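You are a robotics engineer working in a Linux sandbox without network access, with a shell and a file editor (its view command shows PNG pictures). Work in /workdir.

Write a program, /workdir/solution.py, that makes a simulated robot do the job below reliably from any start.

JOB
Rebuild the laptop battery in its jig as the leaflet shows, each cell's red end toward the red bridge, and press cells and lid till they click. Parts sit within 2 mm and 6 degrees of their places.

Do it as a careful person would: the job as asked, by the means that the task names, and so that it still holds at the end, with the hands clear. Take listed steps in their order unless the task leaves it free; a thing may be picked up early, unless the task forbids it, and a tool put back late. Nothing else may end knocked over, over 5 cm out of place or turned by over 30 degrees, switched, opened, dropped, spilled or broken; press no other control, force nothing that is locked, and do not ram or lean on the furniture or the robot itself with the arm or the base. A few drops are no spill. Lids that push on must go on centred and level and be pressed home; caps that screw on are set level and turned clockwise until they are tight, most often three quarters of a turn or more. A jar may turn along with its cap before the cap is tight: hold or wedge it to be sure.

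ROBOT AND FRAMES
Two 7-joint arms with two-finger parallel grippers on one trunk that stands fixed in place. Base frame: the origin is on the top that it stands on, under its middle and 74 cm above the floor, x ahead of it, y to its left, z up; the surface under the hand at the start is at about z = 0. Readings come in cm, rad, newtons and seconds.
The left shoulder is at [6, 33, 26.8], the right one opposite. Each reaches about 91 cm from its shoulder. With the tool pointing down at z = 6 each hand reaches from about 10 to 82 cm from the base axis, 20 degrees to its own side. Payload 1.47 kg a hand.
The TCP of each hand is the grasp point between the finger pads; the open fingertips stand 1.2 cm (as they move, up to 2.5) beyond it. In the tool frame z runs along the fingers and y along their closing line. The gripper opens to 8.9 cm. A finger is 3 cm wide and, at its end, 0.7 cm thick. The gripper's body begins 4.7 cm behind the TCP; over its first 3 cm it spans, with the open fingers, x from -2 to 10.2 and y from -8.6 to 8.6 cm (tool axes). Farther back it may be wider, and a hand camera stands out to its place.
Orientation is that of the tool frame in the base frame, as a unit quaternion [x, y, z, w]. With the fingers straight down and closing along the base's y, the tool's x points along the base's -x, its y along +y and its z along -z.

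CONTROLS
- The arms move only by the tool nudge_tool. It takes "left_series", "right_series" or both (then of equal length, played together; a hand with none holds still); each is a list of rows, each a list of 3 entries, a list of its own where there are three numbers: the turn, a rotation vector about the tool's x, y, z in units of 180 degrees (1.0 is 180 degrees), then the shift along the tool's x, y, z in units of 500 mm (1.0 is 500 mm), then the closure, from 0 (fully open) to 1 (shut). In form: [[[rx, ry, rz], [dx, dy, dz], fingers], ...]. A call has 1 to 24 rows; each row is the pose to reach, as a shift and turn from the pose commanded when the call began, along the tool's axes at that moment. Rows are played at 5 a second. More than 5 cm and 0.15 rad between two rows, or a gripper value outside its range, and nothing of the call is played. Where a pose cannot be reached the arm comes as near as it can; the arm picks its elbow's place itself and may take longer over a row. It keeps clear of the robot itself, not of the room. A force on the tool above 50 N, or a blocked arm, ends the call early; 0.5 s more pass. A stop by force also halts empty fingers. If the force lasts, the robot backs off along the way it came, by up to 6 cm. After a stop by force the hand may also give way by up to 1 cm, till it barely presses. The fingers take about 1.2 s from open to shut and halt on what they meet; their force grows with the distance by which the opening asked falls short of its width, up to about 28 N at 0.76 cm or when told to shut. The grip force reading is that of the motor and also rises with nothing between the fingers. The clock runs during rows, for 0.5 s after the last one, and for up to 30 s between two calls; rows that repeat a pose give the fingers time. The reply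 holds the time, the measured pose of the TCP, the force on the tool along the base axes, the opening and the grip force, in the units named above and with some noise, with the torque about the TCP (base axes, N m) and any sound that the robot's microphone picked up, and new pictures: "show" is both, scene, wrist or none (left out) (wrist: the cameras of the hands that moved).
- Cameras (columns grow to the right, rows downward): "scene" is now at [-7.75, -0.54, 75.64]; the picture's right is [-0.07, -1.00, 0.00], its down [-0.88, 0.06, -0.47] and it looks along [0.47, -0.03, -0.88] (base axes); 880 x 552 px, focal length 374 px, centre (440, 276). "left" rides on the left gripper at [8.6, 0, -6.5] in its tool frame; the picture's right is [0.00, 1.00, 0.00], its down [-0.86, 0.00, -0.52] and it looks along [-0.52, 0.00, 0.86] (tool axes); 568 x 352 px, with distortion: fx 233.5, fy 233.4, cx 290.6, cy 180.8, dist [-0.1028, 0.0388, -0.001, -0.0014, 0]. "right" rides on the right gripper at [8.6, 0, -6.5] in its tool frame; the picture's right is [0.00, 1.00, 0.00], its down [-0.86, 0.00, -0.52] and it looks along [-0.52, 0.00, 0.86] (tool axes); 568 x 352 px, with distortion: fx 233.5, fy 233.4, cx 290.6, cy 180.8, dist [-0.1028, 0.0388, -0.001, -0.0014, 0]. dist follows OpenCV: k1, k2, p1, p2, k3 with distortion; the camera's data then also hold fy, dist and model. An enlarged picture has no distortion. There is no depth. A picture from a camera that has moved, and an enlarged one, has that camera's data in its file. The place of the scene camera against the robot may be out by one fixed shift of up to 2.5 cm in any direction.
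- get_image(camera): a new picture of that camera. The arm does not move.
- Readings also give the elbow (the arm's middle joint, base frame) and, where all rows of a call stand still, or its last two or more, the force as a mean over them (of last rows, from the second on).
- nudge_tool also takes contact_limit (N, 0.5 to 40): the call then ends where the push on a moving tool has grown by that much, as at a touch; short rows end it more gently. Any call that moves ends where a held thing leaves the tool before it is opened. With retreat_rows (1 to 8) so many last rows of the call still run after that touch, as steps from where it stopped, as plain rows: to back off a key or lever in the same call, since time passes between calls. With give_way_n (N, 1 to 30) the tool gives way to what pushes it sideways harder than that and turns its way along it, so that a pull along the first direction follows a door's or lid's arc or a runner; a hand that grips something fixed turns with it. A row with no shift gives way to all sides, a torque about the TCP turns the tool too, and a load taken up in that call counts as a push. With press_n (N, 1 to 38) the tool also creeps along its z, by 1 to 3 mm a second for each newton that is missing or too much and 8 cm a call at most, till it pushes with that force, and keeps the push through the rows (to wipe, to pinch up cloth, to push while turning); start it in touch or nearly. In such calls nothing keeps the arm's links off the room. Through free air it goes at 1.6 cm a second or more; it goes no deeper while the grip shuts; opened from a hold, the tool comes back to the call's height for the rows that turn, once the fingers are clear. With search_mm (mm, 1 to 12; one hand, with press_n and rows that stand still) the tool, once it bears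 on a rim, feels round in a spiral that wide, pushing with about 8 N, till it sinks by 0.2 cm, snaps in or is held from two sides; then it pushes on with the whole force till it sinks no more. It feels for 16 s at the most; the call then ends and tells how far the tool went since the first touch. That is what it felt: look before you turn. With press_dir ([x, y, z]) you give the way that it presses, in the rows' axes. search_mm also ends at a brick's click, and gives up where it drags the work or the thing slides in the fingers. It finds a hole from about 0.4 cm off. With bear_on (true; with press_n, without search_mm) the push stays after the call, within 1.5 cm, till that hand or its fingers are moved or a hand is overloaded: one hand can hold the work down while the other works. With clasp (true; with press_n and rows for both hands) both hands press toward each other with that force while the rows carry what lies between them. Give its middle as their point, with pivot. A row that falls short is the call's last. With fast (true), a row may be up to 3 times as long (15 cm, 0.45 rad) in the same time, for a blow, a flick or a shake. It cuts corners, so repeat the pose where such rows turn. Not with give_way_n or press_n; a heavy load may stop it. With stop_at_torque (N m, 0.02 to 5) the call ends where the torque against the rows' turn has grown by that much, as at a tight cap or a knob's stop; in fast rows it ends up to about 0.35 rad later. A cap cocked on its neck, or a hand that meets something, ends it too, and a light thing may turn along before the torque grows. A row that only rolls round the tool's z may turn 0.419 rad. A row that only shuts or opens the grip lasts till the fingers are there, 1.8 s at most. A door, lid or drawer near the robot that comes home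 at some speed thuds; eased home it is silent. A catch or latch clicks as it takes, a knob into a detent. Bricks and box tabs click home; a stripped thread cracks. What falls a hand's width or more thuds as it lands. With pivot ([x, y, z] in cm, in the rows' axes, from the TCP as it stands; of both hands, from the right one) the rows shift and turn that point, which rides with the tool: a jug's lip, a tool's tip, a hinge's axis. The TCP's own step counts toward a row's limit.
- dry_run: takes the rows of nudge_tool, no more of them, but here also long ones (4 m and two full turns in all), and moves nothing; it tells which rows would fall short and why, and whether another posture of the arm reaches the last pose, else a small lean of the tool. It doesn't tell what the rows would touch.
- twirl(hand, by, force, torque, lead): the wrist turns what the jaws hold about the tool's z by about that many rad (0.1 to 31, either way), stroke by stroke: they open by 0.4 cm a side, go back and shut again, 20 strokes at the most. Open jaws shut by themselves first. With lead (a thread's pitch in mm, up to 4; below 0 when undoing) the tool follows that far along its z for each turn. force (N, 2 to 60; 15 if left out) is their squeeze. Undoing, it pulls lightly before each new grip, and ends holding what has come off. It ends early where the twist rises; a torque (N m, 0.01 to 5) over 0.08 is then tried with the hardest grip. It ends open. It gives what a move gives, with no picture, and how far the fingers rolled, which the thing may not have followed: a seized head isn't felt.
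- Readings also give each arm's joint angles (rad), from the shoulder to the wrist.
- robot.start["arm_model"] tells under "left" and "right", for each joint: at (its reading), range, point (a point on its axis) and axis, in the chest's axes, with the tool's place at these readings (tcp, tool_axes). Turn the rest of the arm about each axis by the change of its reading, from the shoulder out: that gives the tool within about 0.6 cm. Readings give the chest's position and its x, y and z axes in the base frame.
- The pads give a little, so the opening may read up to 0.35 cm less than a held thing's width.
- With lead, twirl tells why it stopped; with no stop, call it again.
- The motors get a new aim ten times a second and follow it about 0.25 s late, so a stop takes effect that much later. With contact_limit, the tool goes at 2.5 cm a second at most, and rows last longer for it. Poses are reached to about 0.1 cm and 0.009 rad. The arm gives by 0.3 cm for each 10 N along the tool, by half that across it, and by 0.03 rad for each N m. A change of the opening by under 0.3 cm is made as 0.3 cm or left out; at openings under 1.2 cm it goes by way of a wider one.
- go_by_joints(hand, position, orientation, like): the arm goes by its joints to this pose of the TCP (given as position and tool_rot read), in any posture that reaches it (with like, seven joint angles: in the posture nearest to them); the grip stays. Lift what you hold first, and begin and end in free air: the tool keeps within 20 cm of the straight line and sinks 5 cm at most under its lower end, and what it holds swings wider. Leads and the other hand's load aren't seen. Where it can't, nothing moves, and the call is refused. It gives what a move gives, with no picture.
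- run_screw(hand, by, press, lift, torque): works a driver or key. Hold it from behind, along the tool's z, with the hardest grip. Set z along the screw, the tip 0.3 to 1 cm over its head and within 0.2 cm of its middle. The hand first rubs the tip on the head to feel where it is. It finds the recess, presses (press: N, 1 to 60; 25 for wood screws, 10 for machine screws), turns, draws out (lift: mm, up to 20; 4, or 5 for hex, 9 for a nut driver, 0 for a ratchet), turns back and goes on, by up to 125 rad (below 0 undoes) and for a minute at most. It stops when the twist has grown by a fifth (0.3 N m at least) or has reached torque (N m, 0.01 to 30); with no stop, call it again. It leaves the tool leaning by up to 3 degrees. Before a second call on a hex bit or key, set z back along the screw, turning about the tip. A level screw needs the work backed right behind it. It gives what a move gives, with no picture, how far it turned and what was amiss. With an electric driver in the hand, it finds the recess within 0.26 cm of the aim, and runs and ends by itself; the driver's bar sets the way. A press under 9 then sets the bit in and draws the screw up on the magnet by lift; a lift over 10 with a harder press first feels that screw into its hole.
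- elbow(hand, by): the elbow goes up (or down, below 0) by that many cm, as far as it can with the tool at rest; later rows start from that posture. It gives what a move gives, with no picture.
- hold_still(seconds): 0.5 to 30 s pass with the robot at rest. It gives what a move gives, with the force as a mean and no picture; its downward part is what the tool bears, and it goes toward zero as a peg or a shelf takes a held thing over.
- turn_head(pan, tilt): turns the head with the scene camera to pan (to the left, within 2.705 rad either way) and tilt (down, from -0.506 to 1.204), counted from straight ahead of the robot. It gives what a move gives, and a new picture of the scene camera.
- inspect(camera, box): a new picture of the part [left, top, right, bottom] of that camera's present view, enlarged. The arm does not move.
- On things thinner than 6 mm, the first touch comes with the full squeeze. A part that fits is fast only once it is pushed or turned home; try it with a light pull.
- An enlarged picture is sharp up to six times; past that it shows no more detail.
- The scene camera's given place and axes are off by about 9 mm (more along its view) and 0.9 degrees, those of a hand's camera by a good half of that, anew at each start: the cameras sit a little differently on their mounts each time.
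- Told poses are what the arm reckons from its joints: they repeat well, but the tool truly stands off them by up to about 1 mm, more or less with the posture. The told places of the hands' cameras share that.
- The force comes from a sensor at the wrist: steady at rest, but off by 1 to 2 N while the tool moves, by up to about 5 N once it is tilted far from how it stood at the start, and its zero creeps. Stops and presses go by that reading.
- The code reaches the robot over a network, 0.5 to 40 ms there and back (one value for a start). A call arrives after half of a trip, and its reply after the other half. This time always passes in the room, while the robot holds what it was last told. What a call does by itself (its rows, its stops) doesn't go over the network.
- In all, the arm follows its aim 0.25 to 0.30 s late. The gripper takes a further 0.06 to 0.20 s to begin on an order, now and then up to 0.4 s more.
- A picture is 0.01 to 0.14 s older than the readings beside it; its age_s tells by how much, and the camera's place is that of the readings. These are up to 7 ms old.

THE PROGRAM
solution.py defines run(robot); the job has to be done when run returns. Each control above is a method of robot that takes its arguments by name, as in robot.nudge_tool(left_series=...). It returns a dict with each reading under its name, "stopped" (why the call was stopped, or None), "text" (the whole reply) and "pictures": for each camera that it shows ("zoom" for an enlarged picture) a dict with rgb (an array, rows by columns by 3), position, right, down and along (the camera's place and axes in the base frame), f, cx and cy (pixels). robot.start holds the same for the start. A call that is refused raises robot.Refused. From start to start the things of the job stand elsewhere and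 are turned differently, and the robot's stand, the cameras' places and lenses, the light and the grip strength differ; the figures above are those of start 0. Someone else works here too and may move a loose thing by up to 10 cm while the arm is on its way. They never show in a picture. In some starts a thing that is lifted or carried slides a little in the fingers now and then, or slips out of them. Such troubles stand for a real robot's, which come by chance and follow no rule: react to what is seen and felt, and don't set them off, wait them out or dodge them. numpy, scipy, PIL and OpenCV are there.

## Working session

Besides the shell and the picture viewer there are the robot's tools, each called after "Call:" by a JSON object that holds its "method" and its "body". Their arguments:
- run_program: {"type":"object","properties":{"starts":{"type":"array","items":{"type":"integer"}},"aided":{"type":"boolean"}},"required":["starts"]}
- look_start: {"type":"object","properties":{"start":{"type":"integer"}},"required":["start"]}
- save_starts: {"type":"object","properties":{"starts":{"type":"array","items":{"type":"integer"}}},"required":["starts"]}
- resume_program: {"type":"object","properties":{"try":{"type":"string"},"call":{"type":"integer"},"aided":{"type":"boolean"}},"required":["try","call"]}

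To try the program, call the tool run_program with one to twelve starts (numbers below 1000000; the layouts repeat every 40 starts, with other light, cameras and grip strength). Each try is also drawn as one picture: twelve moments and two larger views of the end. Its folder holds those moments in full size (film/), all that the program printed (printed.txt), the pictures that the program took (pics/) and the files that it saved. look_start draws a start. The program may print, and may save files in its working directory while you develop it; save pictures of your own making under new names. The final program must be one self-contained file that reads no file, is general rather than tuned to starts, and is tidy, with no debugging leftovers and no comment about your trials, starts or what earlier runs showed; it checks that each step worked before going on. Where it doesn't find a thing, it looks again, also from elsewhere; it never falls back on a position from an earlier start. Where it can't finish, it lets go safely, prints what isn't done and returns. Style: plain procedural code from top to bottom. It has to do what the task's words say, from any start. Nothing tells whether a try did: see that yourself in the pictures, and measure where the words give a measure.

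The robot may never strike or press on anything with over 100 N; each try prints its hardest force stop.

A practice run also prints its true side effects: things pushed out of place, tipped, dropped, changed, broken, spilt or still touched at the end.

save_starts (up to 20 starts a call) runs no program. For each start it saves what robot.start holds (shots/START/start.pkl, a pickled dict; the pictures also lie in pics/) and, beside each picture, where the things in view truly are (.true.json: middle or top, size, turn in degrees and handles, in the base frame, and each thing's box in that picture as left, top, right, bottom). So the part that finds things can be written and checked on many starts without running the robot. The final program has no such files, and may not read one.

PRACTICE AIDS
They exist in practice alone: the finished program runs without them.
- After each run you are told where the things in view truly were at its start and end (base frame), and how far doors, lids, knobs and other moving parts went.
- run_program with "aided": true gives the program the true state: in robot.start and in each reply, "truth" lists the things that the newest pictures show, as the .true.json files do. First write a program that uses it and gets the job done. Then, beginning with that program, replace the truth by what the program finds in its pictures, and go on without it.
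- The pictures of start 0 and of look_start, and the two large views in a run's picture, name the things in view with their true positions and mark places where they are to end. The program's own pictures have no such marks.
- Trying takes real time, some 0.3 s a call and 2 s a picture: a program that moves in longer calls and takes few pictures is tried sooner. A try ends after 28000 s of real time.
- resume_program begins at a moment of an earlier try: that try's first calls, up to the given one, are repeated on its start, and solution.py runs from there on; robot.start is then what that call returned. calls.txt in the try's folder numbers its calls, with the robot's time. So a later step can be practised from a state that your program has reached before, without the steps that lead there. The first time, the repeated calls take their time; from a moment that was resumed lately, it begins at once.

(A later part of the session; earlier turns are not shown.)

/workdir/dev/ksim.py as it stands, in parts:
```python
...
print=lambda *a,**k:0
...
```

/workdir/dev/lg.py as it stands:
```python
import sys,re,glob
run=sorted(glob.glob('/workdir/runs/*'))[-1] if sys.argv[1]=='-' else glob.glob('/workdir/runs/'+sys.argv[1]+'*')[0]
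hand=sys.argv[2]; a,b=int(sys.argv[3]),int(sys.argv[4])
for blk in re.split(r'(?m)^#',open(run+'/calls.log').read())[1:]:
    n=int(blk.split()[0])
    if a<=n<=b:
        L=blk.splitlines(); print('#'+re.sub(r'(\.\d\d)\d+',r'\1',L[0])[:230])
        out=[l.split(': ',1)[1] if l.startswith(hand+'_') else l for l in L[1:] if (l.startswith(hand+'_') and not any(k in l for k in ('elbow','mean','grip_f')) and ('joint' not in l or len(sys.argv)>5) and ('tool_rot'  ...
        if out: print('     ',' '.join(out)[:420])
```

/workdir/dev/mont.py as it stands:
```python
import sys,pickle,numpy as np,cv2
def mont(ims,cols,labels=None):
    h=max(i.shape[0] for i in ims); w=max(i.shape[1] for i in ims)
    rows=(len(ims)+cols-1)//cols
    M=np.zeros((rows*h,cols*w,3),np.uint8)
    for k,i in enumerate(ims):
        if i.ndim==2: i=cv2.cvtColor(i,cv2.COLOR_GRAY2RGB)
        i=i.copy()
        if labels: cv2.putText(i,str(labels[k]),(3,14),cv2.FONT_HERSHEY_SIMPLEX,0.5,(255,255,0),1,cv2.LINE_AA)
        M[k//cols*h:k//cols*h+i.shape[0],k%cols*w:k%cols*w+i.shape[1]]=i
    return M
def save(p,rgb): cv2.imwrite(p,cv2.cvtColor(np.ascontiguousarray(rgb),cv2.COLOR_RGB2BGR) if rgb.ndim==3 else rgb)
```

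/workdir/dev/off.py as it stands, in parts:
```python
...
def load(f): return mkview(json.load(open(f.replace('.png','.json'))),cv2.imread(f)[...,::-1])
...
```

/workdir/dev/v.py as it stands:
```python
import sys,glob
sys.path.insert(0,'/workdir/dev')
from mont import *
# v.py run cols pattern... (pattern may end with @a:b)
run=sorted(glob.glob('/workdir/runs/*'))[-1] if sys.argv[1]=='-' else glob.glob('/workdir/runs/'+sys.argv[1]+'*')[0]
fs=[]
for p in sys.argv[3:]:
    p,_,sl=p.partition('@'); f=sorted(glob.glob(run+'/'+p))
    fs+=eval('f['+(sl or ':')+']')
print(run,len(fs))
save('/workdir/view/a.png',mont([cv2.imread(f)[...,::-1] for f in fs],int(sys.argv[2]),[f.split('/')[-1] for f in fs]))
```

```bash
cd /workdir; echo ==65; sed -n 1,70p runs/021_start65/trace.txt | cut -c1-200
```

```text
==65
#1 t=0 room [ 51.53  73.28  51.31 -24.17  22.83]
#21 t=24 cal left [ 30.88  -5.12  -0.   -89.95  -0.     0.  ] [-0.24 -0.27 -0.03 -0.28 -0.4   0.27] 0.83 [1.03 1.   0.98]
#35 t=40 cal right [ 29.93  -5.37   0.   -90.09  -0.     0.  ] [-0.05 -0.13  0.21  0.55 -0.16  0.3 ] 0.55 [1.   1.   0.99]
#37 t=40 room [ 53.45  72.94  51.78 -22.17  19.43]
== checkpoint 0 at call 37
== checkpoint 0_37 at call 37
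#37 t=40 STEP 0 board
#41 t=40 survey board:(45,-30) red bridge:(38,-27) blue bridge:(24,-27) white bridge:(34,-27)(29,-27)(9,-29)(66,-66) cell:(40,36)(41,17)(30,17)(24,23)(12,15)(47,22)(42,-28) lid:(35,-37)(67,-68)
#43 t=46 spot board [0.88]
#45 t=48 match board [ 46.44 -30.23   2.22 -29.81   3.91  10.82] 0.69
#47 t=50 spot board [0.89]
#49 t=52 match board [ 46.44 -30.23   2.2  -29.53   4.12  11.7 ] 0.72
#51 t=54 spot board [0.9]
#53 t=56 match board [ 46.44 -30.2    2.24 -29.69   4.06  11.66] 0.7
#55 t=58 spot board [0.9]
#57 t=60 match board [ 46.41 -30.21   2.3  -29.76   4.26   9.75] 0.65
#59 t=62 spot board []
#60 t=62 spot board [0.94]
#62 t=64 spot board [0.89]
#64 t=65 match board [ 46.41 -30.22   2.3  -30.19   3.92   9.1 ] 0.65
#66 t=68 spot board [0.9]
#68 t=69 match board [ 46.42 -30.2    2.31 -30.17   4.15   8.9 ] 0.66
#70 t=71 spot board [0.89]
#72 t=73 match board [ 46.45 -30.2    2.24 -29.84   4.17  10.25] 0.69
#74 t=76 spot board []
#75 t=76 spot board []
#79 t=81 spot board [0.98, 0.18]
#81 t=82 spot board [0.89]
#83 t=84 match board [ 46.42 -30.21   2.26 -29.74   3.91  11.34] 0.67
#85 t=86 spot board [0.89]
#87 t=87 match board [ 46.44 -30.22   2.25 -29.71   3.94  11.37] 0.69
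#89 t=90 spot board [0.88]
#91 t=91 match board [ 46.42 -30.2    2.37 -30.3    3.93   8.61] 0.66
#93 t=94 spot board []
#94 t=94 spot board []
#99 t=102 spot board []
#100 t=102 spot board []
#105 t=109 spot board []
#106 t=109 spot board []
#109 t=113 spot board []
#110 t=113 spot board [0.91]
#112 t=115 spot board [0.89]
#114 t=117 match board [ 46.44 -30.22   2.27 -29.99   4.01   9.77] 0.66
#116 t=120 spot board [0.89]
#118 t=121 match board [ 46.42 -30.21   2.27 -30.02   4.13   9.24] 0.68
#120 t=124 spot board [0.9]
#122 t=125 match board [ 46.46 -30.24   2.14 -29.77   4.37  10.84] 0.75
#124 t=128 spot board []
#125 t=128 spot board [0.71]
#127 t=129 spot board [0.89]
#129 t=131 match board [ 46.37 -30.2    2.39 -30.14   3.64   9.22] 0.62
#129 t=131 hold right cost 5.9 fit width 0.9 lean 10 bite [2.67 0.8 ] held [ -0.    -0.3    2.58  90.     0.   180.  ]
#132 t=136 TROUBLE the board is not where it was seen
#132 t=136 refine [ 0.   -0.   -0.    0.01 -0.    0.01] [0.42, 0.0]
fit_part: the board is not where it was seen
#135 t=139 check jig [ 29.93  -5.37   0.   -90.09  -0.     0.  ]
#138 t=143 spot board [0.9]
#140 t=145 match board [ 46.42 -30.2    2.33 -30.14   3.88   8.86] 0.63
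#142 t=147 spot board [0.9]
#144 t=149 match board [ 46.43 -30.22   2.29 -29.94   4.03   9.23] 0.66
#146 t=151 spot board [0.9]
#148 t=153 match board [ 46.45 -30.24   2.22 -29.69   4.08  11.28] 0.72
#150 t=155 spot board [0.9]
#152 t=156 match board [ 46.42 -30.21   2.25 -29.89   4.15  10.15] 0.67
#158 t=160 survey board:(45,-31) red bridge:(38,-27) blue bridge:(24,-27) white bridge:(34,-27)(29,-27)(65,-66) cell:(41,17)(40,36)(12,15)(30,17)(47,22)(24,23) lid:(35,-37)
#160 t=165 spot board [0.88]
#162 t=167 match board [ 46.38 -30.2    2.36 -29.5    3.42  12.62] 0.62
#164 t=169 spot board [0.9]
#166 t=171 match board [ 46.48 -30.17   2.15 -29.79   4.49  10.14] 0.74
#168 t=173 spot board [0.89]
```

```bash
cd /workdir; echo ==68; awk '/STEP 8/{f=1} f' runs/021_start68/trace.txt | grep -vE '  jig|held moved|seated|let go|press|heard' | cut -c1-200 | head -60; echo == 61; grep -B10 -A12 'blocked' runs/021_start61/trace.txt | cut -c1-200 | head -40
```

```text
==68
#326 t=491 STEP 8 cell
#331 t=504 spot cell [0.97]
#333 t=507 match cell [ 23.27  18.56   1.44 179.37  -0.04   0.  ] 0.92
#333 t=507 hold right cost 4.7 fit width 1.8 lean 0 bite [2.7 0.6] held [  0.55  -0.     1.9    0.     0.   180.  ]
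#336 t=512 refine [-0.01 -0.    0.06 -0.   -0.    0.02] [0.95, 0.97]
#339 t=518 reach False [-0.03  0.02 -1.12  0.23  0.19  0.31]
#340 t=519 hold right cost 7.3 fit width 1.8 lean 0 bite [2.7 0.6] held [  1.65  -0.     1.9    0.     0.   180.  ]
#343 t=521 refine [-0.   -0.02 -0.   -0.    0.01 -0.06] [0.89, 0.92]
#345 t=527 reach True [-0.    0.02 -0.    0.23  0.19  0.25]
#346 t=529 grasp gap 1.8
== checkpoint 9_371 at call 371
#371 t=564 STEP 9 cell
#377 t=574 spot cell [0.93]
#379 t=576 match cell [44.95 17.06  0.85 51.36 -1.05  0.01] 0.96
#379 t=576 hold left cost 6.3 fit width 1.8 lean 1 bite [2.7 0.6] held [ -0.    0.    1.9   0.    0.  180. ]
#382 t=581 refine [ 0.01  0.03  0.06  0.01  0.06 -0.05] [0.9, 0.75]
#384 t=587 reach True [ 0.05  0.02  0.02 -0.15 -0.27 -0.12]
#385 t=588 grasp gap 1.76
== checkpoint 10_407 at call 407
#407 t=618 STEP 10 cell
#412 t=627 spot cell [0.98]
#415 t=633 match cell [ 14.11  26.93   0.91 -94.24  -0.01   0.  ] 0.97
#415 t=633 hold right cost 8.8 free width 6.5 lean 15 bite [1.5 1.1] held [  0.55  -0.     1.37  90.     0.   180.  ]
#416 go_by_joints REFUSED it found no way there; nothing moved [0.726 0.295 0.586 2.121 0.175 0.539 2.176] [ 0.614  0.93   0.988  1.543 -0.545  1.074  1.73 ]
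#418 go_by_joints REFUSED it found no way there; nothing moved [ 0.435  0.471  0.689  1.768 -0.382  1.187  1.735] [ 0.614  0.93   0.988  1.543 -0.545  1.074  1.73 ]
#421 go_by_joints REFUSED it found no way there; nothing moved [ 0.443  0.471  0.681  1.765 -0.382  1.194  1.731] [ 0.614  0.93   0.988  1.543 -0.545  1.074  1.73 ]
#425 go_by_joints REFUSED it found no way there; nothing moved [ 0.325  0.166  0.478  1.918 -0.271  1.269  1.728] [ 0.614  0.93   0.988  1.543 -0.545  1.074  1.73 ]
#425 t=651 TROUBLE the right arm has no clear way
fit_part: the right arm has no clear way
#428 t=656 check jig [ 25.83  -0.21   0.01 -90.03  -0.03   0.  ]
#432 t=663 spot cell [0.97]
#435 t=670 match cell [ 14.06  26.94   0.89 -94.18   0.14   0.  ] 0.97
#435 t=670 hold right cost 8.8 free width 6.5 lean 15 bite [1.2 1.1] held [  1.1   -0.     1.37  90.     0.   180.  ]
#438 go_by_joints REFUSED it found no way there; nothing moved [ 0.44   0.478  0.693  1.773 -0.394  1.187  1.747] [ 0.599  0.949  1.026  1.549 -0.584  1.082  1.76 ]
#441 go_by_joints REFUSED it found no way there; nothing moved [ 0.445  0.478  0.688  1.77  -0.396  1.197  1.751] [ 0.599  0.949  1.026  1.549 -0.584  1.082  1.76 ]
#445 go_by_joints REFUSED it found no way there; nothing moved [ 0.307  0.171  0.503  1.929 -0.293  1.264  1.758] [ 0.599  0.949  1.026  1.549 -0.584  1.082  1.76 ]
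#445 go_by_joints REFUSED it found no way there; nothing moved [ 0.307  0.171  0.503  1.929 -0.293  1.264  1.758] [ 0.599  0.949  1.026  1.549 -0.584  1.082  1.76 ]
#445 t=686 TROUBLE the right arm has no clear way
fit_part: the right arm has no clear way
#448 t=692 check jig [ 25.83  -0.21   0.01 -90.03  -0.03   0.  ]
#452 t=697 spot cell [0.96]
#455 t=704 match cell [ 14.03  26.93   0.83 -94.27   0.5    0.01] 0.77
#455 t=704 hold right cost 8.6 free width 6.5 lean 15 bite [1.44 0.94] held [  0.     0.     1.53  90.     0.   180.  ]
#458 t=708 refine [-0.01 -0.   -0.04  0.   -0.1  -0.07] [0.84, 0.99]
#460 t=710 reach False [ 0.02  0.   -5.27 -0.14 -0.07 -0.03]
#461 t=711 hold right cost 8.9 fit width 1.8 lean 15 bite [2.7  0.21] held [  0.     0.     2.29 180.     0.   180.  ]
#464 t=716 refine [ 0.02  0.02  0.06 -0.01  0.04  0.05] [0.83, 0.87]
#466 t=720 reach False [ 0.01 -0.02 -1.94 -0.18  0.01  0.1 ]
#467 t=721 hold right cost 9.2 free width 6.5 lean 15 bite [1.2 1.1] held [  1.1   -0.     1.37  90.     0.   180.  ]
#470 go_by_joints REFUSED it found no way there; nothing moved [ 0.436  0.471  0.689  1.785 -0.389  1.175  1.747] [ 0.595  0.943  1.023  1.561 -0.581  1.068  1.76 ]
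#473 go_by_joints REFUSED it found no way there; nothing moved [ 0.443  0.468  0.684  1.785 -0.394  1.182  1.749] [ 0.595  0.943  1.023  1.561 -0.581  1.068  1.76 ]
#477 go_by_joints REFUSED it found no way there; nothing moved [ 0.311  0.169  0.497  1.932 -0.286  1.257  1.758] [ 0.595  0.943  1.023  1.561 -0.581  1.068  1.76 ]
#477 go_by_joints REFUSED it found no way there; nothing moved [ 0.311  0.169  0.497  1.932 -0.286  1.257  1.758] [ 0.595  0.943  1.023  1.561 -0.581  1.068  1.76 ]
#477 t=739 TROUBLE the right arm has no clear way
fit_part: the right arm has no clear way
#480 t=745 check jig [ 25.83  -0.21   0.01 -90.03  -0.03   0.  ]
#484 t=750 spot cell [0.98]
#487 t=756 match cell [ 14.13  26.97   0.92 -94.49   0.7    0.01] 0.91
#487 t=756 hold right cost 9.1 free width 6.5 lean 15 bite [1.2 1.1] held [  1.1   -0.     1.37  90.     0.   180.  ]
#490 go_by_joints REFUSED it found no way there; nothing moved [ 0.44   0.468  0.684  1.787 -0.387  1.173  1.751] [ 0.592  0.938  1.021  1.567 -0.578  1.061  1.76 ]
== 61
#386 t=590 hold right cost 5.5 fit width 1.8 lean 4 bite [2.7 0.6] held [  1.65  -0.     1.9    0.     0.   180.  ]
#391 t=597 refine [ 0.    0.01 -0.01 -0.    0.01 -0.02] [0.77, 0.88]
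#393 t=602 reach False [ 0.   -0.02 -1.7   0.15  0.14 -0.13]
#394 t=603 hold right cost 8.1 free width 6.5 lean 15 bite [1.39 0.85] held [ -0.    -0.     1.62 -90.     0.   180.  ]
#397 t=608 refine [-0.   -0.   -0.03 -0.01 -0.09  0.09] [0.95, 0.94]
#400 t=614 reach False [-0.02  0.01 -0.95 -0.03 -0.21  0.2 ]
#401 t=616 hold right cost 8.2 fit width 1.8 lean 4 bite [2.7 0.6] held [ -1.65  -0.     1.9    0.     0.   180.  ]
#406 t=623 refine [ 0.01  0.01  0.02 -0.01  0.02 -0.08] [0.8, 0.95]
#408 t=629 reach False [ 0.02 -0.05 -1.81 -0.07  0.19  0.04]
#409 t=630 hold right cost 9.7 free width 6.5 lean 15 bite [0.95 1.1 ] held [  1.65  -0.     1.37 -90.     0.   180.  ]
#411 t=633 STOP go_by_joints stopped (right hand): the arm was blocked (hand on the robot's body); the commanded pose is now the measured one
#411 t=633 TROUBLE the right arm was stopped (right hand): the arm was blocked (hand on the robot's body); the commanded pose is now the measured one
fit_part: the right arm was stopped (right hand): the arm was blocked (hand on the robot's body); the commanded pose is now the measured one
#415 t=638 check jig [ 25.79  -5.17  -0.01 -90.07  -0.01  -0.  ]
#419 t=645 spot cell [0.97]
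#422 t=652 match cell [18.06 26.99  1.72 62.37  3.42 -0.05] 0.96
#422 t=652 hold right cost 9.9 free width 6.5 lean 15 bite [0.95 1.1 ] held [  1.65  -0.     1.37 -90.     0.   180.  ]
#425 t=656 refine [ 0.02  0.   -0.06 -0.   -0.01  0.04] [0.96, 0.95]
#427 t=662 reach True [ 0.02 -0.    0.01  0.19 -0.1   0.12]
#428 t=663 grasp gap 6.51
#430 t=666 put down
#434 t=675   let go at [ -6.34  12.06   1.11 152.49   3.65  15.03]
#441 t=686 spot cell [0.98]
#443 t=690 match cell [39.28  0.56  0.86 63.13 -0.24  0.  ] 0.98
#443 t=690 hold left cost 3.2 fit width 1.8 lean 0 bite [2.7 0.6] held [  0.    0.    1.9 180.    0.  180. ]
```

```bash
cd /workdir; echo ==64; awk '/STEP 10/{f=1} f' runs/021_start64/trace.txt | cut -c1-200 | head -50; echo == 69; awk '/STEP 0/{f=1} /STEP 1 /{f=0} f' runs/021_start69/trace.txt | cut -c1-200 | head -70
```

```text
==64
#473 t=740 STEP 10 cell
#480 t=746 survey board: red bridge: blue bridge: white bridge: cell: lid:(31,-42)
#483 t=753 spot cell []
#484 t=753 spot cell []
#490 t=765 spot cell []
#491 t=765 spot cell []
#496 t=775 spot cell []
#497 t=775 spot cell [0.92, 0.87]
#502 t=783 spot cell [0.96]
#507 t=789 match cell [  1.79   7.61   0.87 -84.86  -0.48   0.02] 0.91
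#507 t=789 TROUBLE the left hand has no good way to take the cell
fit_part: the left hand has no good way to take the cell
#511 t=796 check jig [ 25.78 -10.21   0.04 -89.94   0.01   0.  ]
#514 t=801 spot cell [0.81]
#516 t=802 match cell [  1.67   7.44   0.81 -89.02   3.49  -0.16] 0.84
#516 t=802 TROUBLE the right hand has no good way to take the cell
fit_part: the right hand has no good way to take the cell
#519 t=808 check jig [ 25.78 -10.21   0.04 -89.94   0.01   0.  ]
#522 t=812 spot cell [0.96]
#525 go_by_joints REFUSED it found no way there; nothing moved [ 0.11  -1.014  0.541  2.66   0.422  1.66   0.82 ] [ 0.164 -1.375  0.823  2.975  1.059  1.73   0.82 ]
#531 t=826 match cell [  1.78   7.61   0.86 -84.81  -0.44   0.01] 0.92
#531 t=826 hold left cost 16.9 free width 1.8 lean 15 bite [0.5  0.34] held [ -4.     0.     2.16 180.     0.   180.  ]
#532 t=829 TROUBLE the left arm has no clear way
fit_part: the left arm has no clear way
#536 t=835 check jig [ 25.78 -10.21   0.04 -89.94   0.01   0.  ]
#540 t=841 spot cell [0.96]
#543 go_by_joints REFUSED it found no way there; nothing moved [ 0.112 -1.018  0.545  2.658  0.422  1.662  0.824] [ 0.163 -1.377  0.824  2.975  1.061  1.732  0.82 ]
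#549 t=853 match cell [  1.78   7.6    0.87 -85.68   0.36  -0.01] 0.92
#549 t=853 hold left cost 15.6 free width 1.8 lean 0 bite [0.5 0.6] held [ -4.    0.    1.9 180.    0.  180. ]
#550 t=856 TROUBLE the left arm has no clear way
fit_part: the left arm has no clear way
#554 t=862 check jig [ 25.78 -10.21   0.04 -89.94   0.01   0.  ]
#558 t=868 spot cell [0.96]
#562 t=872 match cell [  1.79   7.61   0.86 -84.34  -0.82   0.05] 0.92
#562 t=872 hold left cost 17.7 free width 1.8 lean 15 bite [0.5  0.32] held [ -4.     0.     2.18 180.     0.   180.  ]
#563 t=876 TROUBLE the left arm has no clear way
fit_part: the left arm has no clear way
#567 t=882 check jig [ 25.78 -10.21   0.04 -89.94   0.01   0.  ]
#571 t=888 spot cell [0.96]
#575 t=892 match cell [  1.82   7.63   0.89 -85.39  -0.05   0.  ] 0.91
#575 t=892 hold left cost 16.8 free width 1.8 lean 15 bite [0.5  0.36] held [ -4.     0.     2.14 180.     0.   180.  ]
#576 t=895 TROUBLE the left arm has no clear way
fit_part: the left arm has no clear way
#580 t=901 check jig [ 25.78 -10.21   0.04 -89.94   0.01   0.  ]
#584 t=907 spot cell [0.96]
#588 t=911 match cell [  1.82   7.62   0.9  -85.99   0.54  -0.02] 0.9
#588 t=911 hold left cost 16.4 free width 1.8 lean 15 bite [0.5  0.41] held [ -4.     0.     2.09 180.     0.   180.  ]
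#589 t=914 TROUBLE the left arm has no clear way
fit_part: the left arm has no clear way
#593 t=921 check jig [ 25.78 -10.21   0.04 -89.94   0.01   0.  ]
== 69
#34 t=37 STEP 0 board
#38 t=37 survey board:(47,-29) red bridge:(39,-27) blue bridge:(25,-25) white bridge:(35,-26)(30,-26)(47,-28)(19,-49)(20,-43)(9,-27) cell:(32,14)(48,27)(33,30)(30,26)(40,22)(43,-27) lid:(35,-36)(24,22
#40 t=44 spot board [1.0]
#44 t=49 match board [ 46.19 -28.62   2.3   40.66 -14.24  13.94] 0.98
#44 t=49 hold right cost 7.0 fit width 2.6 lean 20 bite [1.  0.8] held [  0.25  -0.     2.59   0.     0.   180.  ]
#47 t=53 refine [-0.01 -0.02 -0.02 -0.03  0.02 -0.02] [0.97, 1.0]
#49 t=59 reach True [-0.02 -0.02  0.01  0.03 -0.07  0.04]
#50 t=61 grasp gap 2.59
#54 t=68 STOP go_by_joints stopped (right hand): the held thing left the tool; the commanded pose is now the measured one
#54 t=68 TROUBLE the right arm was stopped (right hand): the held thing left the tool; the commanded pose is now the measured one
#54 t=68 TROUBLE the board slipped out
fit_part: the board slipped out
#54 t=68 put down
#54 t=68   let go at [10.91  0.2   9.58  1.94  0.01  0.27]
#58 t=76 check jig [ 30.75  -5.15  -0.   -89.95   0.     0.  ]
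#65 t=86   jig [ 30.78  -5.16   0.01 -89.93   0.02  -0.05] [0.81, 0.85] [ 0.   -0.06  0.    0.02  0.01  0.02]
#65 t=86   seated [ 0.  0.  0. -0.  0. -0.] [0.03, 0.39, 0.5, 0.34] out
#70 t=95 spot board [0.89]
#72 t=98 match board [  31.35  -15.74    2.57   80.65  -33.22 -179.28] 0.96
#72 t=98 hold right cost 12.8 pass width 4.9 lean 3 bite [0.6  1.05] held [-1.22  0.    2.41  0.   30.    0.  ]
#75 t=101 refine [ 0.01  0.01 -0.01 -0.01  0.01 -0.03] [0.96, 1.0]
#77 t=107 reach True [ 0.03 -0.06  0.02  0.03  0.01  0.26]
#78 t=109 grasp gap 4.87
#80 t=111 hand over
#81 t=113 TROUBLE the right arm has no clear way
fit_part: the right arm has no clear way
#81 t=113 put down
#85 t=122   let go at [  -6.29   11.78    1.   -129.5   -33.28 -179.15]
#90 t=128 check jig [ 30.78  -5.16   0.01 -89.93   0.02  -0.05]
#97 t=139   jig [ 30.79  -5.16   0.01 -89.96   0.    -0.06] [0.85, 0.86] [ 0.02 -0.07 -0.    0.03  0.01  0.01]
#97 t=139   seated [ 0.  0.  0. -0. -0. -0.] [0.0, 0.0, 0.0, 0.0] out
#102 t=145 spot board [1.0]
#104 t=149 match board [  42.86    0.94    0.47  140.69  -61.51 -179.5 ] 1.0
#104 t=149 hold left cost 6.4 pass width 4.9 lean 2 bite [1.4  1.38] held [  -0.74   -0.      2.1  -180.     60.      0.  ]
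#107 t=152 refine [-0.    0.    0.    0.   -0.   -0.02] [0.99, 1.0]
#109 t=158 reach True [-0.01 -0.02  0.05  0.04  0.07 -0.21]
#110 t=160 grasp gap 4.87
#112 t=162 hand over
#116 t=167 TROUBLE the right arm has no clear way
fit_part: the right arm has no clear way
#116 t=167 put down
#120 t=177   let go at [   6.21   11.16    0.48  170.99  -61.51 -179.89]
#125 t=183 check jig [ 30.79  -5.16   0.01 -89.96   0.    -0.06]
#132 t=192   jig [ 30.78  -5.15   0.   -89.95   0.02  -0.05] [0.85, 0.83] [ 0.01 -0.04  0.01  0.02 -0.    0.03]
#132 t=192   seated [ 0.  0.  0.  0. -0. -0.] [0.0, 0.0, 0.0, 0.0] out
#137 t=202 spot board [1.0]
#139 t=204 match board [ 41.89 -11.28   0.6   82.01 -61.52 178.98] 0.99
#139 t=204 hold right cost 5.7 pass width 4.9 lean 2 bite [1.4  1.38] held [ 0.74  0.    2.1   0.   60.    0.  ]
#142 t=208 refine [ 0.04  0.01 -0.02 -0.03  0.01  0.  ] [0.98, 0.98]
#144 t=214 reach True [ 0.    0.02  0.05 -0.18  0.2  -0.03]
#145 t=215 grasp gap 4.87
#147 t=218 hand over
#148 t=220 TROUBLE the right arm has no clear way
fit_part: the right arm has no clear way
#148 t=220 put down
#152 t=229   let go at [ -0.78  11.19   0.68 172.19 -61.6  178.69]
#157 t=235 check jig [ 30.78  -5.15   0.   -89.95   0.02  -0.05]
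#164 t=246   jig [ 30.78  -5.17  -0.01 -89.93   0.01  -0.07] [0.83, 0.82] [-0.01 -0.05  0.02  0.05  0.01 -0.02]
#164 t=246   seated [ 0.  0. -0.  0.  0.  0.] [0.0, 0.0, 0.0, 0.0] out
#169 t=255 spot board [1.0]
#171 t=258 match board [ 41.84  -4.36   0.53  81.72 -61.43 179.11] 0.97
#171 t=258 hold right cost 5.8 pass width 4.9 lean 1 bite [1.4  1.38] held [ 0.74  0.    2.1   0.   60.    0.  ]
#174 t=261 refine [ 0.1   0.02 -0.06 -0.02  0.02  0.01] [0.91, 0.97]
#176 t=267 reach True [ 0.02  0.01 -0.01 -0.26 -0.14  0.17]
#177 t=269 grasp gap 4.87
#179 t=272 hand over
#180 t=273 TROUBLE the right arm has no clear way
fit_part: the right arm has no clear way
#180 t=273 put down
#184 t=283   let go at [ -7.21  11.75   0.7  111.45 -61.39 179.4 ]
```

```bash
cd /workdir; python dev/v.py 021_start65 3 'fit_0035_cal*' ; grep -h ' cal ' runs/01[6-9]_*/trace.txt runs/021_*/trace.txt | awk '{print}' | sed 's/.*cal //' | grep -oE '\] 0\.[0-9]+ ' | sort | uniq -c; python dev/lg.py 021_start65 right 21 36 | cut -c1-220
```

```text
/workdir/runs/021_start65 5
      1 ] 0.55 
      1 ] 0.75 
      1 ] 0.77 
      2 ] 0.78 
      6 ] 0.79 
      2 ] 0.8 
      6 ] 0.81 
     18 ] 0.82 
     19 ] 0.83 
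     17 ] 0.84 
      7 ] 0.85 
      3 ] 0.86 
      1 ] 0.87 
#21 go_by_joints {'hand': 'left', 'position': [27.99, 33.0, 50.00], 'like': [-0.01, -0.64, 0.00, 1.78, 0.00, 2.00, -1.57], 'orientation': [-0.70, 0.70, -7.31e-17, 1.64e-16]}
      [28.04, -32.97, 50.03] [0.2, -0.1, -0.2] [0.01, 0.03, 0.0] 8.87
#22 go_by_joints {'hand': 'right', 'position': [39.31, -19.47, 37.07], 'like': [0.38, -0.38, 0.00, 2.01, -0.01, 1.51, -0.39], 'orientation': [0.92, 0.38, -0.00, 0.00]}
      [39.34, -19.43, 37.1] [0.3, 0.0, -0.2] [0.01, 0.03, 0.0] 8.87
#23 go_by_joints {'hand': 'right', 'position': [37.81, -5.15, 20.78], 'like': [0.64, -0.13, 0.07, 2.24, 0.01, 1.02, 0.70], 'orientation': [1.0, 3.36e-17, 9.93e-16, -7.74e-16]}
      [37.76, -5.13, 20.72] [0.4, -0.1, -0.1] [0.03, 0.06, 0.01] 8.87
#24 inspect {'camera': 'right', 'box': [77, 48, 504, 313]}
#25 go_by_joints {'hand': 'right', 'position': [35.14, -1.42, 17.37], 'like': [1.22, -0.06, -0.40, 2.27, 0.00, 0.93, 0.81], 'orientation': [0.99, -2.36e-05, -0.01, -0.00]}
      [35.13, -1.47, 17.35] [0.5, -0.1, -0.1] [0.02, 0.07, 0.0] 8.87
#26 go_by_joints {'hand': 'right', 'position': [32.46, 1.47, 14.39], 'like': [1.83, -0.00, -0.91, 2.30, -0.00, 0.84, 0.91], 'orientation': [1.0, -2.96e-14, -5.31e-15, -1.93e-14]}
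      [32.45, 1.48, 14.32] [0.3, -0.1, -0.1] [0.02, 0.04, 0.0] 8.87
#27 inspect {'camera': 'right', 'box': [186, 67, 543, 289]}
#28 go_by_joints {'hand': 'right', 'position': [32.54, -12.52, 14.39], 'like': [0.55, -0.33, 0.10, 2.63, 0.04, 0.83, 0.61], 'orientation': [1.0, -8.71e-18, 9.33e-17, -1.08e-16]}
      [32.48, -12.56, 14.39] [0.4, 0.0, -0.2] [-0.01, 0.08, -0.01] 8.87
#29 inspect {'camera': 'right', 'box': [38, 65, 393, 286]}
#30 go_by_joints {'hand': 'right', 'position': [29.74, -0.63, 17.81], 'like': [0.70, -0.16, 0.22, 2.37, 0.04, 0.93, -0.67], 'orientation': [0.70, 0.70, 9.91e-18, 6.47e-17]}
      [29.73, -0.59, 17.76] [0.5, 0.1, -0.1] [-0.01, 0.08, 0.0] 8.87
#31 inspect {'camera': 'right', 'box': [82, 21, 496, 278]}
#32 go_by_joints {'hand': 'right', 'position': [25.89, -5.47, 16.10], 'like': [0.76, -0.35, 0.17, 2.59, 0.07, 0.89, -2.26], 'orientation': [4.54e-17, 1.0, 7.69e-17, 1.12e-16]}
      [25.89, -5.49, 16.11] [0.4, 0.0, -0.4] [0.01, 0.07, 0.0] 8.87
#33 inspect {'camera': 'right', 'box': [121, 74, 458, 282]}
#34 go_by_joints {'hand': 'right', 'position': [35.09, -17.29, 33.86], 'like': [0.39, -0.50, 0.07, 2.19, 0.03, 1.44, -1.91], 'orientation': [0.37, 0.92, 0.00, 0.00]}
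      [35.15, -17.34, 33.84] [0.5, -0.1, -0.4] [0.01, 0.07, 0.0] 8.87
#35 go_by_joints {'hand': 'right', 'position': [27.99, -33.0, 50.00], 'like': [0.00, -0.64, -0.00, 1.78, -0.00, 2.00, -1.57], 'orientation': [0.70, 0.70, 1.07e-16, 2.20e-16]}
      [28.02, -33.05, 50.02] [0.4, -0.2, -0.3] [0.02, 0.06, 0.0] 8.87
#36 inspect {'camera': 'scene', 'box': [383, 228, 553, 335]}
```

View /workdir/view/a.png

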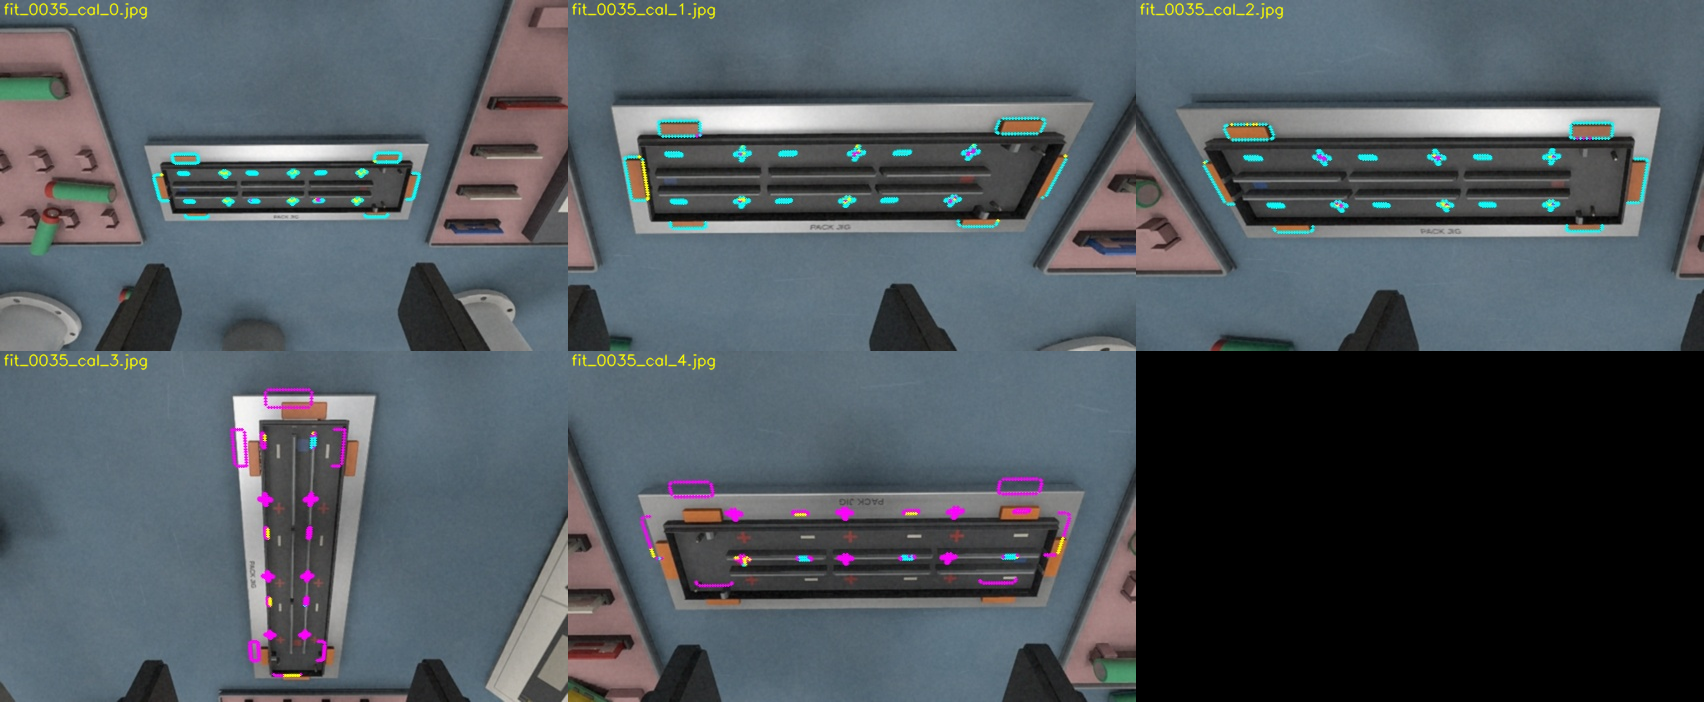

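```bash
cd /workdir; cat dev/off.py; cat dev/ksim.py | head -120; python - <<'E'
import pickle
s=pickle.load(open('/workdir/shots/0/start.pkl','rb'))
for j in s['arm_model']['left']['joints'] if 'joints' in s['arm_model']['left'] else s['arm_model']['left'].items(): print(j)
E
grep -A16 '^#41[01] ' runs/021_start61/calls.log | grep -E '^#|joint angles|right_pos|right_tool|right_con|stopped' | cut -c1-220
```

```text
"""offline helpers"""
import sys,glob,json,pickle,time
sys.path.insert(0,'/workdir/dev')
for f in sorted(glob.glob('/workdir/src/*.py')): exec(compile(open(f).read(),f,'exec'))
from mont import mont,save
np.set_printoptions(precision=3, suppress=True, linewidth=170)
MOUNT0=frame((8.63,0,-6.48),np.array([[0,1,0],[-.8561,0,-.5168],[-.5168,0,.8561]]).T)
def mkview(d,rgb):
    pose=frame(d['position'],Rotation.from_matrix(np.array([d['right'],d['down'],d['along']]).T).as_matrix())
    return Record(rgb=rgb.astype(np.float32),pose=pose,tool=pose@inv(MOUNT0),f=d['f'],centre=np.array([d['cx'],d['cy']])-.5,covers=[])
def load(f): return mkview(json.load(open(f.replace('.png','.json'))),cv2.imread(f)[...,::-1])
def draw(view,shape,pose,covers=(),reach=.1,gain=1.3,up=1,im=None):
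    if im is None: im=cv2.resize((255*(np.clip(view.rgb,0,255)/255)**(1/gain)).astype(np.uint8),None,fx=up,fy=up,interpolation=cv2.INTER_CUBIC)
    P,N,ok=edges(view,shape,pose,reach,list(covers)+[solid(c,-.03)@inv(pose) for _,c in shape])
    m=(P*N).sum(1)
    for p,o,e,z in zip(project(view,P),ok,m,P[:,2]):
        c=(255,0,255) if not o else (0,255,255) if abs(e)<max(.06,1.2*z/view.f) else (255,255,0)
        cv2.circle(im,tuple((((p+.5)*up-.5)*16).astype(int)),20,c,-1,cv2.LINE_AA,4)
    return im
def six(T): return np.r_[T[:3,3],Rotation.from_matrix(T[:3,:3]).as_euler('ZYX',degrees=True)]
def kl(f):
    d=pickle.load(open(f,'rb'))
    for v in d['views']:
        v.rgb=v.rgb.astype(np.float32)
        if v.covers and isinstance(v.covers[0],tuple): v.covers=[solid(put(p,b)) for p,bs in v.covers for b in bs]
    return d
PARTS={p.name:p for p,_ in STEPS}
def cp(f,q=None):
    vars(now).update(pickle.load(open(f,'rb'))[1]); now.done=STEPS[:len(now.done)]
    now.readings={h+'_joint angles':[0,-.72,0,2.44,0,1.41,1.5*SIDE[h]] for h in SIDE}
    now.readings.update({h+'_finger_gap':8.9 for h in SIDE})
def crop(v,pose,part,W=376,H=260,gain=1.2,shape=None,covers=(),margin=.4):
    px=project(v,put(inv(v.pose)@pose,bounds(part,margin))); c=px.mean(0); h=max(np.ptp(px,axis=0)/(W,H))
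    M=np.array([[1/h,0,W/2-c[0]/h],[0,1/h,H/2-c[1]/h]])
    im=cv2.warpAffine((255*(np.clip(v.rgb,0,255)/255)**(1/gain)).astype(np.uint8),M,(W,H),flags=cv2.INTER_CUBIC)
    if shape:
        P,N,ok=edges(v,shape,pose,.1,list(covers)+[solid(k,-.03)@inv(pose) for _,k in shape]); m=(P*N).sum(1)
        for p,o,e,z in zip(project(v,P),ok,m,P[:,2]):
            col=(255,0,255) if not o else (0,255,255) if abs(e)<max(.06,1.2*z/v.f) else (255,255,0)
            cv2.circle(im,tuple((M@np.r_[p,1]*16).astype(int)),24,col,-1,cv2.LINE_AA,4)
    return im
"""kinematic dry run of the whole program with true poses"""
exec(open('/workdir/dev/off.py').read())
NAMES={'protection board':BOARD,'red contact bridge':RED,'blue contact bridge':BLUE,'white contact bridge':WHITE,'battery lid':LID,'round cell':CELL}
class Robot:
    class Refused(Exception): pass
    def __init__(s,start): s.start=start; s.r={k:v for k,v in start.items() if k!='pictures'}; s.n=0; s.notes=[]; s.path=0
    def reply(s,text=''): s.n+=1; return dict(s.r,stopped=None,text=text)
    def set(s,h,q):
        s.path+=abs(np.array(q)-s.r[h+'_joint angles'])[:6].max()
        a,o=links(h,q); s.r[h+'_joint angles']=list(q); s.r[h+'_position']=o[0,6]; s.r[h+'_tool_rot']=Rotation.from_matrix(a[0,6]).as_quat()
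    def go_by_joints(s,hand,position,orientation,like): s.set(hand,like); return s.reply()
    def nudge_tool(s,left_series=None,right_series=None,press_n=None,**k):
        h='left' if left_series else 'right'; rows=left_series or right_series; T=now.aimed[h]; r=rows[-1]
        goal=T@twist(np.r_[np.array(r[1])*50,np.array(r[0])*np.pi]); q0=joints(h)
        s.r[h+'_finger_gap']=(1-r[2])*OPEN if r[2]<1 else G.width
        if norm(between(T,goal))>.01:
            Q=postures(h,goal)
            if not len(Q): s.notes.append(f'{h} unreachable {goal[:3,3].round()}'); return s.reply()
            q=Q[norm(Q-q0,axis=1).argmin()]; c=clearance(h,q[None],gap(h),True)[0]
            if c<-.1:
                C,r=balls(h,q,gap(h)); x,y,z=C[0].T; foot,right,left=now.leaflet
                D={'wall':now.wall-y-r,'leaf':np.max([.93*(foot+.4*z-x),right-y,y-left,z-27],0)-r,'table':(z-2-r)[:-4]}
                k=min(D,key=lambda k:D[k].min()); k=f'{k}{D[k].argmin()}' if D[k].min()<c+.01 else 'robot' if clearance(h,q[None],gap(h),True,True)[0]<c+.01 else 'other'
                s.notes.append(f'{len(now.done)} {h[0]} {k} {c:.1f} z{goal[2,3]:.0f} {sys._getframe(3).f_code.co_name}'+(f' {goal[:3,3].round()} q{q.round(1)} from{q0.round(1)}' if c<-2 else ''))
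            s.set(h,q); s.r[h+'_position']=goal[:3,3]
        return s.reply('heard: snap' if press_n else '')
G=Record()
blank=lambda cam: Record(rgb=np.full((50,50,3),(60,90,120),np.float32),pose=shift(30,0,90)@DOWN,tool=tool(cam) if cam in SIDE else None,f=30,centre=np.array([25,25]),covers=[])
look=lambda cam,pts: blank(cam)
_room=measure_room
def measure_room(v,m): now.wall,now.back,now.leaflet=max(G.wall-m,49),G.back-m,(G.leaf[0]-m,G.leaf[1]-m,G.leaf[2]+m)
sight_jig=lambda cam,a:(blank(cam),G.jig)
balance_colours=lambda *a:0
calibrate_head=lambda:0
fit=lambda views,shape,guess,*a,**k:(guess,1)
spot=lambda v,part:[(p,1,p[:3,3]) for k,p in G.things if k is part]
is_loose=confirms=lambda *a:True
match=lambda views,part,place:min(((p,1) for k,p in G.things if k is part),key=lambda x:norm(x[0][:3,3]-place))
_grasp=grasp
def grasp(hand,part,pose,hold):
    G.width=hold.faces.width; G.things=[(k,p) for k,p in G.things if p is not pose]; G.log.append(f'{hand[0]}{hold.cost:.0f}' if hasattr(hold,'cost') else 'H'); return _grasp(hand,part,pose,hold)
_put=put_down
def put_down():
    h=now.holding; _put(); p=tool(h.hand)@h.held; p=level(p); p[2,3]=.9 if h.part is not BOARD else 1; G.things.append((h.part,p))
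_T=Trouble
class Trouble(_T):
    def __init__(s,m): super().__init__(m); R.notes.append(f'{len(now.done)} {m} in {sys._getframe(2).f_code.co_name}<{sys._getframe(3).f_code.co_name}')
_bp=best_posture
_travel=travel
def travel(hand,pose,like=None):
    c=best_posture(hand,pose,gap(hand))[1]
    if 7<c<np.inf and like is None: R.notes.append(f'{len(now.done)} {hand} cost {c:.0f} {sys._getframe(1).f_code.co_name}')
    _travel(hand,pose,like)
print=lambda *a,**k:0
import builtins
for s in eval(sys.argv[1]):
    t0=time.time(); st=pickle.load(open(f'shots/{s}/start.pkl','rb')); p=st['pictures']['scene']; v=mkview(p,cv2.GaussianBlur(p['rgb'].astype(np.float32),(0,0),.7))
    w=v.rgb[(v.rgb[...,1]>150)&(v.rgb.max(2)<245)]; v.rgb*=np.median(w[:,1:2]/w,0); _room(v,0)
    T=json.load(open(f'shots/{s}/pics/000_scene.true.json'))['things']; c=[t for t in T if t['name']=='battery shell'][0]['centre']
    mid=now.leaflet[2]-20; G.wall,G.back,G.leaf=c[1]+59.5,c[0]+44,(c[0]+22,mid-21,mid+21); G.jig=shift(*c[:2],0)@turn('z',-90); G.log=[]
    G.things=[(NAMES[t['name']],shift(*t['centre'])@turn('z',t['yaw'])) for t in T if t['name'] in NAMES]
    missing=12-len(G.things)
    while sum(k is CELL for k,_ in G.things)<6: G.things.append((CELL,shift(c[0]+3,c[1]+30,2.5)))
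    R=Robot(st); run(R)
    builtins.print(s,'done',len(now.done),'calls',R.n,f'path {R.path:.0f} {time.time()-t0:.0f}s',' '.join(G.log),'|',' ; '.join(R.notes)[:int(sys.argv[2]) if len(sys.argv)>2 else 300],flush=True)
('at', [0.81053, -0.20892, -0.11886, 1.95267, -0.02496, 1.39644, -2.44241])
('range', [[-3.05433, 3.05433], [-2.02458, 2.05949], [-3.05433, 3.05433], [-0.05236, 3.15905], [-3.05433, 3.05433], [-1.65806, 3.10669], [-3.05433, 3.05433]])
('point', [[6.0, 33.0, 0.0], [6.0, 33.0, 0.0], [1.81, 37.4, 28.67], [5.78, 34.14, 29.75], [32.76, 11.73, 31.44], [32.76, 11.73, 31.44], [38.58, 6.84, 21.74]])
('axis', [[0.0, 0.0, -1.0], [0.7247, 0.6891, 0.0], [0.1429, -0.1503, -0.9783], [0.6396, 0.7683, -0.0246], [-0.7542, 0.6334, 0.1735], [0.6431, 0.7658, -0.0001], [0.0001, 0.0, 1.0]])
('slides', [False, False, False, False, False, False, False])
('tcp', [38.58, 6.84, 6.76])
('tool_axes', [[-1.0, -0.0007, 0.0001], [-0.0007, 1.0, 0.0], [-0.0001, 0.0, -1.0]])
#410 nudge_tool {'right_series': array([0.   , 0.   , 0.   , 0.   , 0.   , 0.   , 0.146])}
left_joint angles: [0.086, -0.648, -0.038, 1.787, -0.026, 2.0, -1.527]
right_position: [19.96, 28.68, 9.51]
right_tool_rot: [0.858, 0.513, -0.031, 0.021]
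right_contact_force: [8.0, -3.3, -4.7]
#411 go_by_joints {'hand': 'right', 'position': [18.718281683526513, 27.294571934191005, 9.712188922713874], 'like': [0.7976704967620942, 0.7439230949564695, 0.6312279270063219, 1.539149537311034, -0.17089515206082095, 0
left_joint angles: [0.086, -0.648, -0.038, 1.787, -0.026, 2.0, -1.527]
right_position: [18.94, 28.39, 9.55]
right_tool_rot: [0.905, 0.421, -0.049, 0.01]
right_contact_force: [1.0, 0.7, 0.0]
right_joint angles: [0.716, 1.018, 1.023, 1.319, -0.77, 1.311, 0.866]
```

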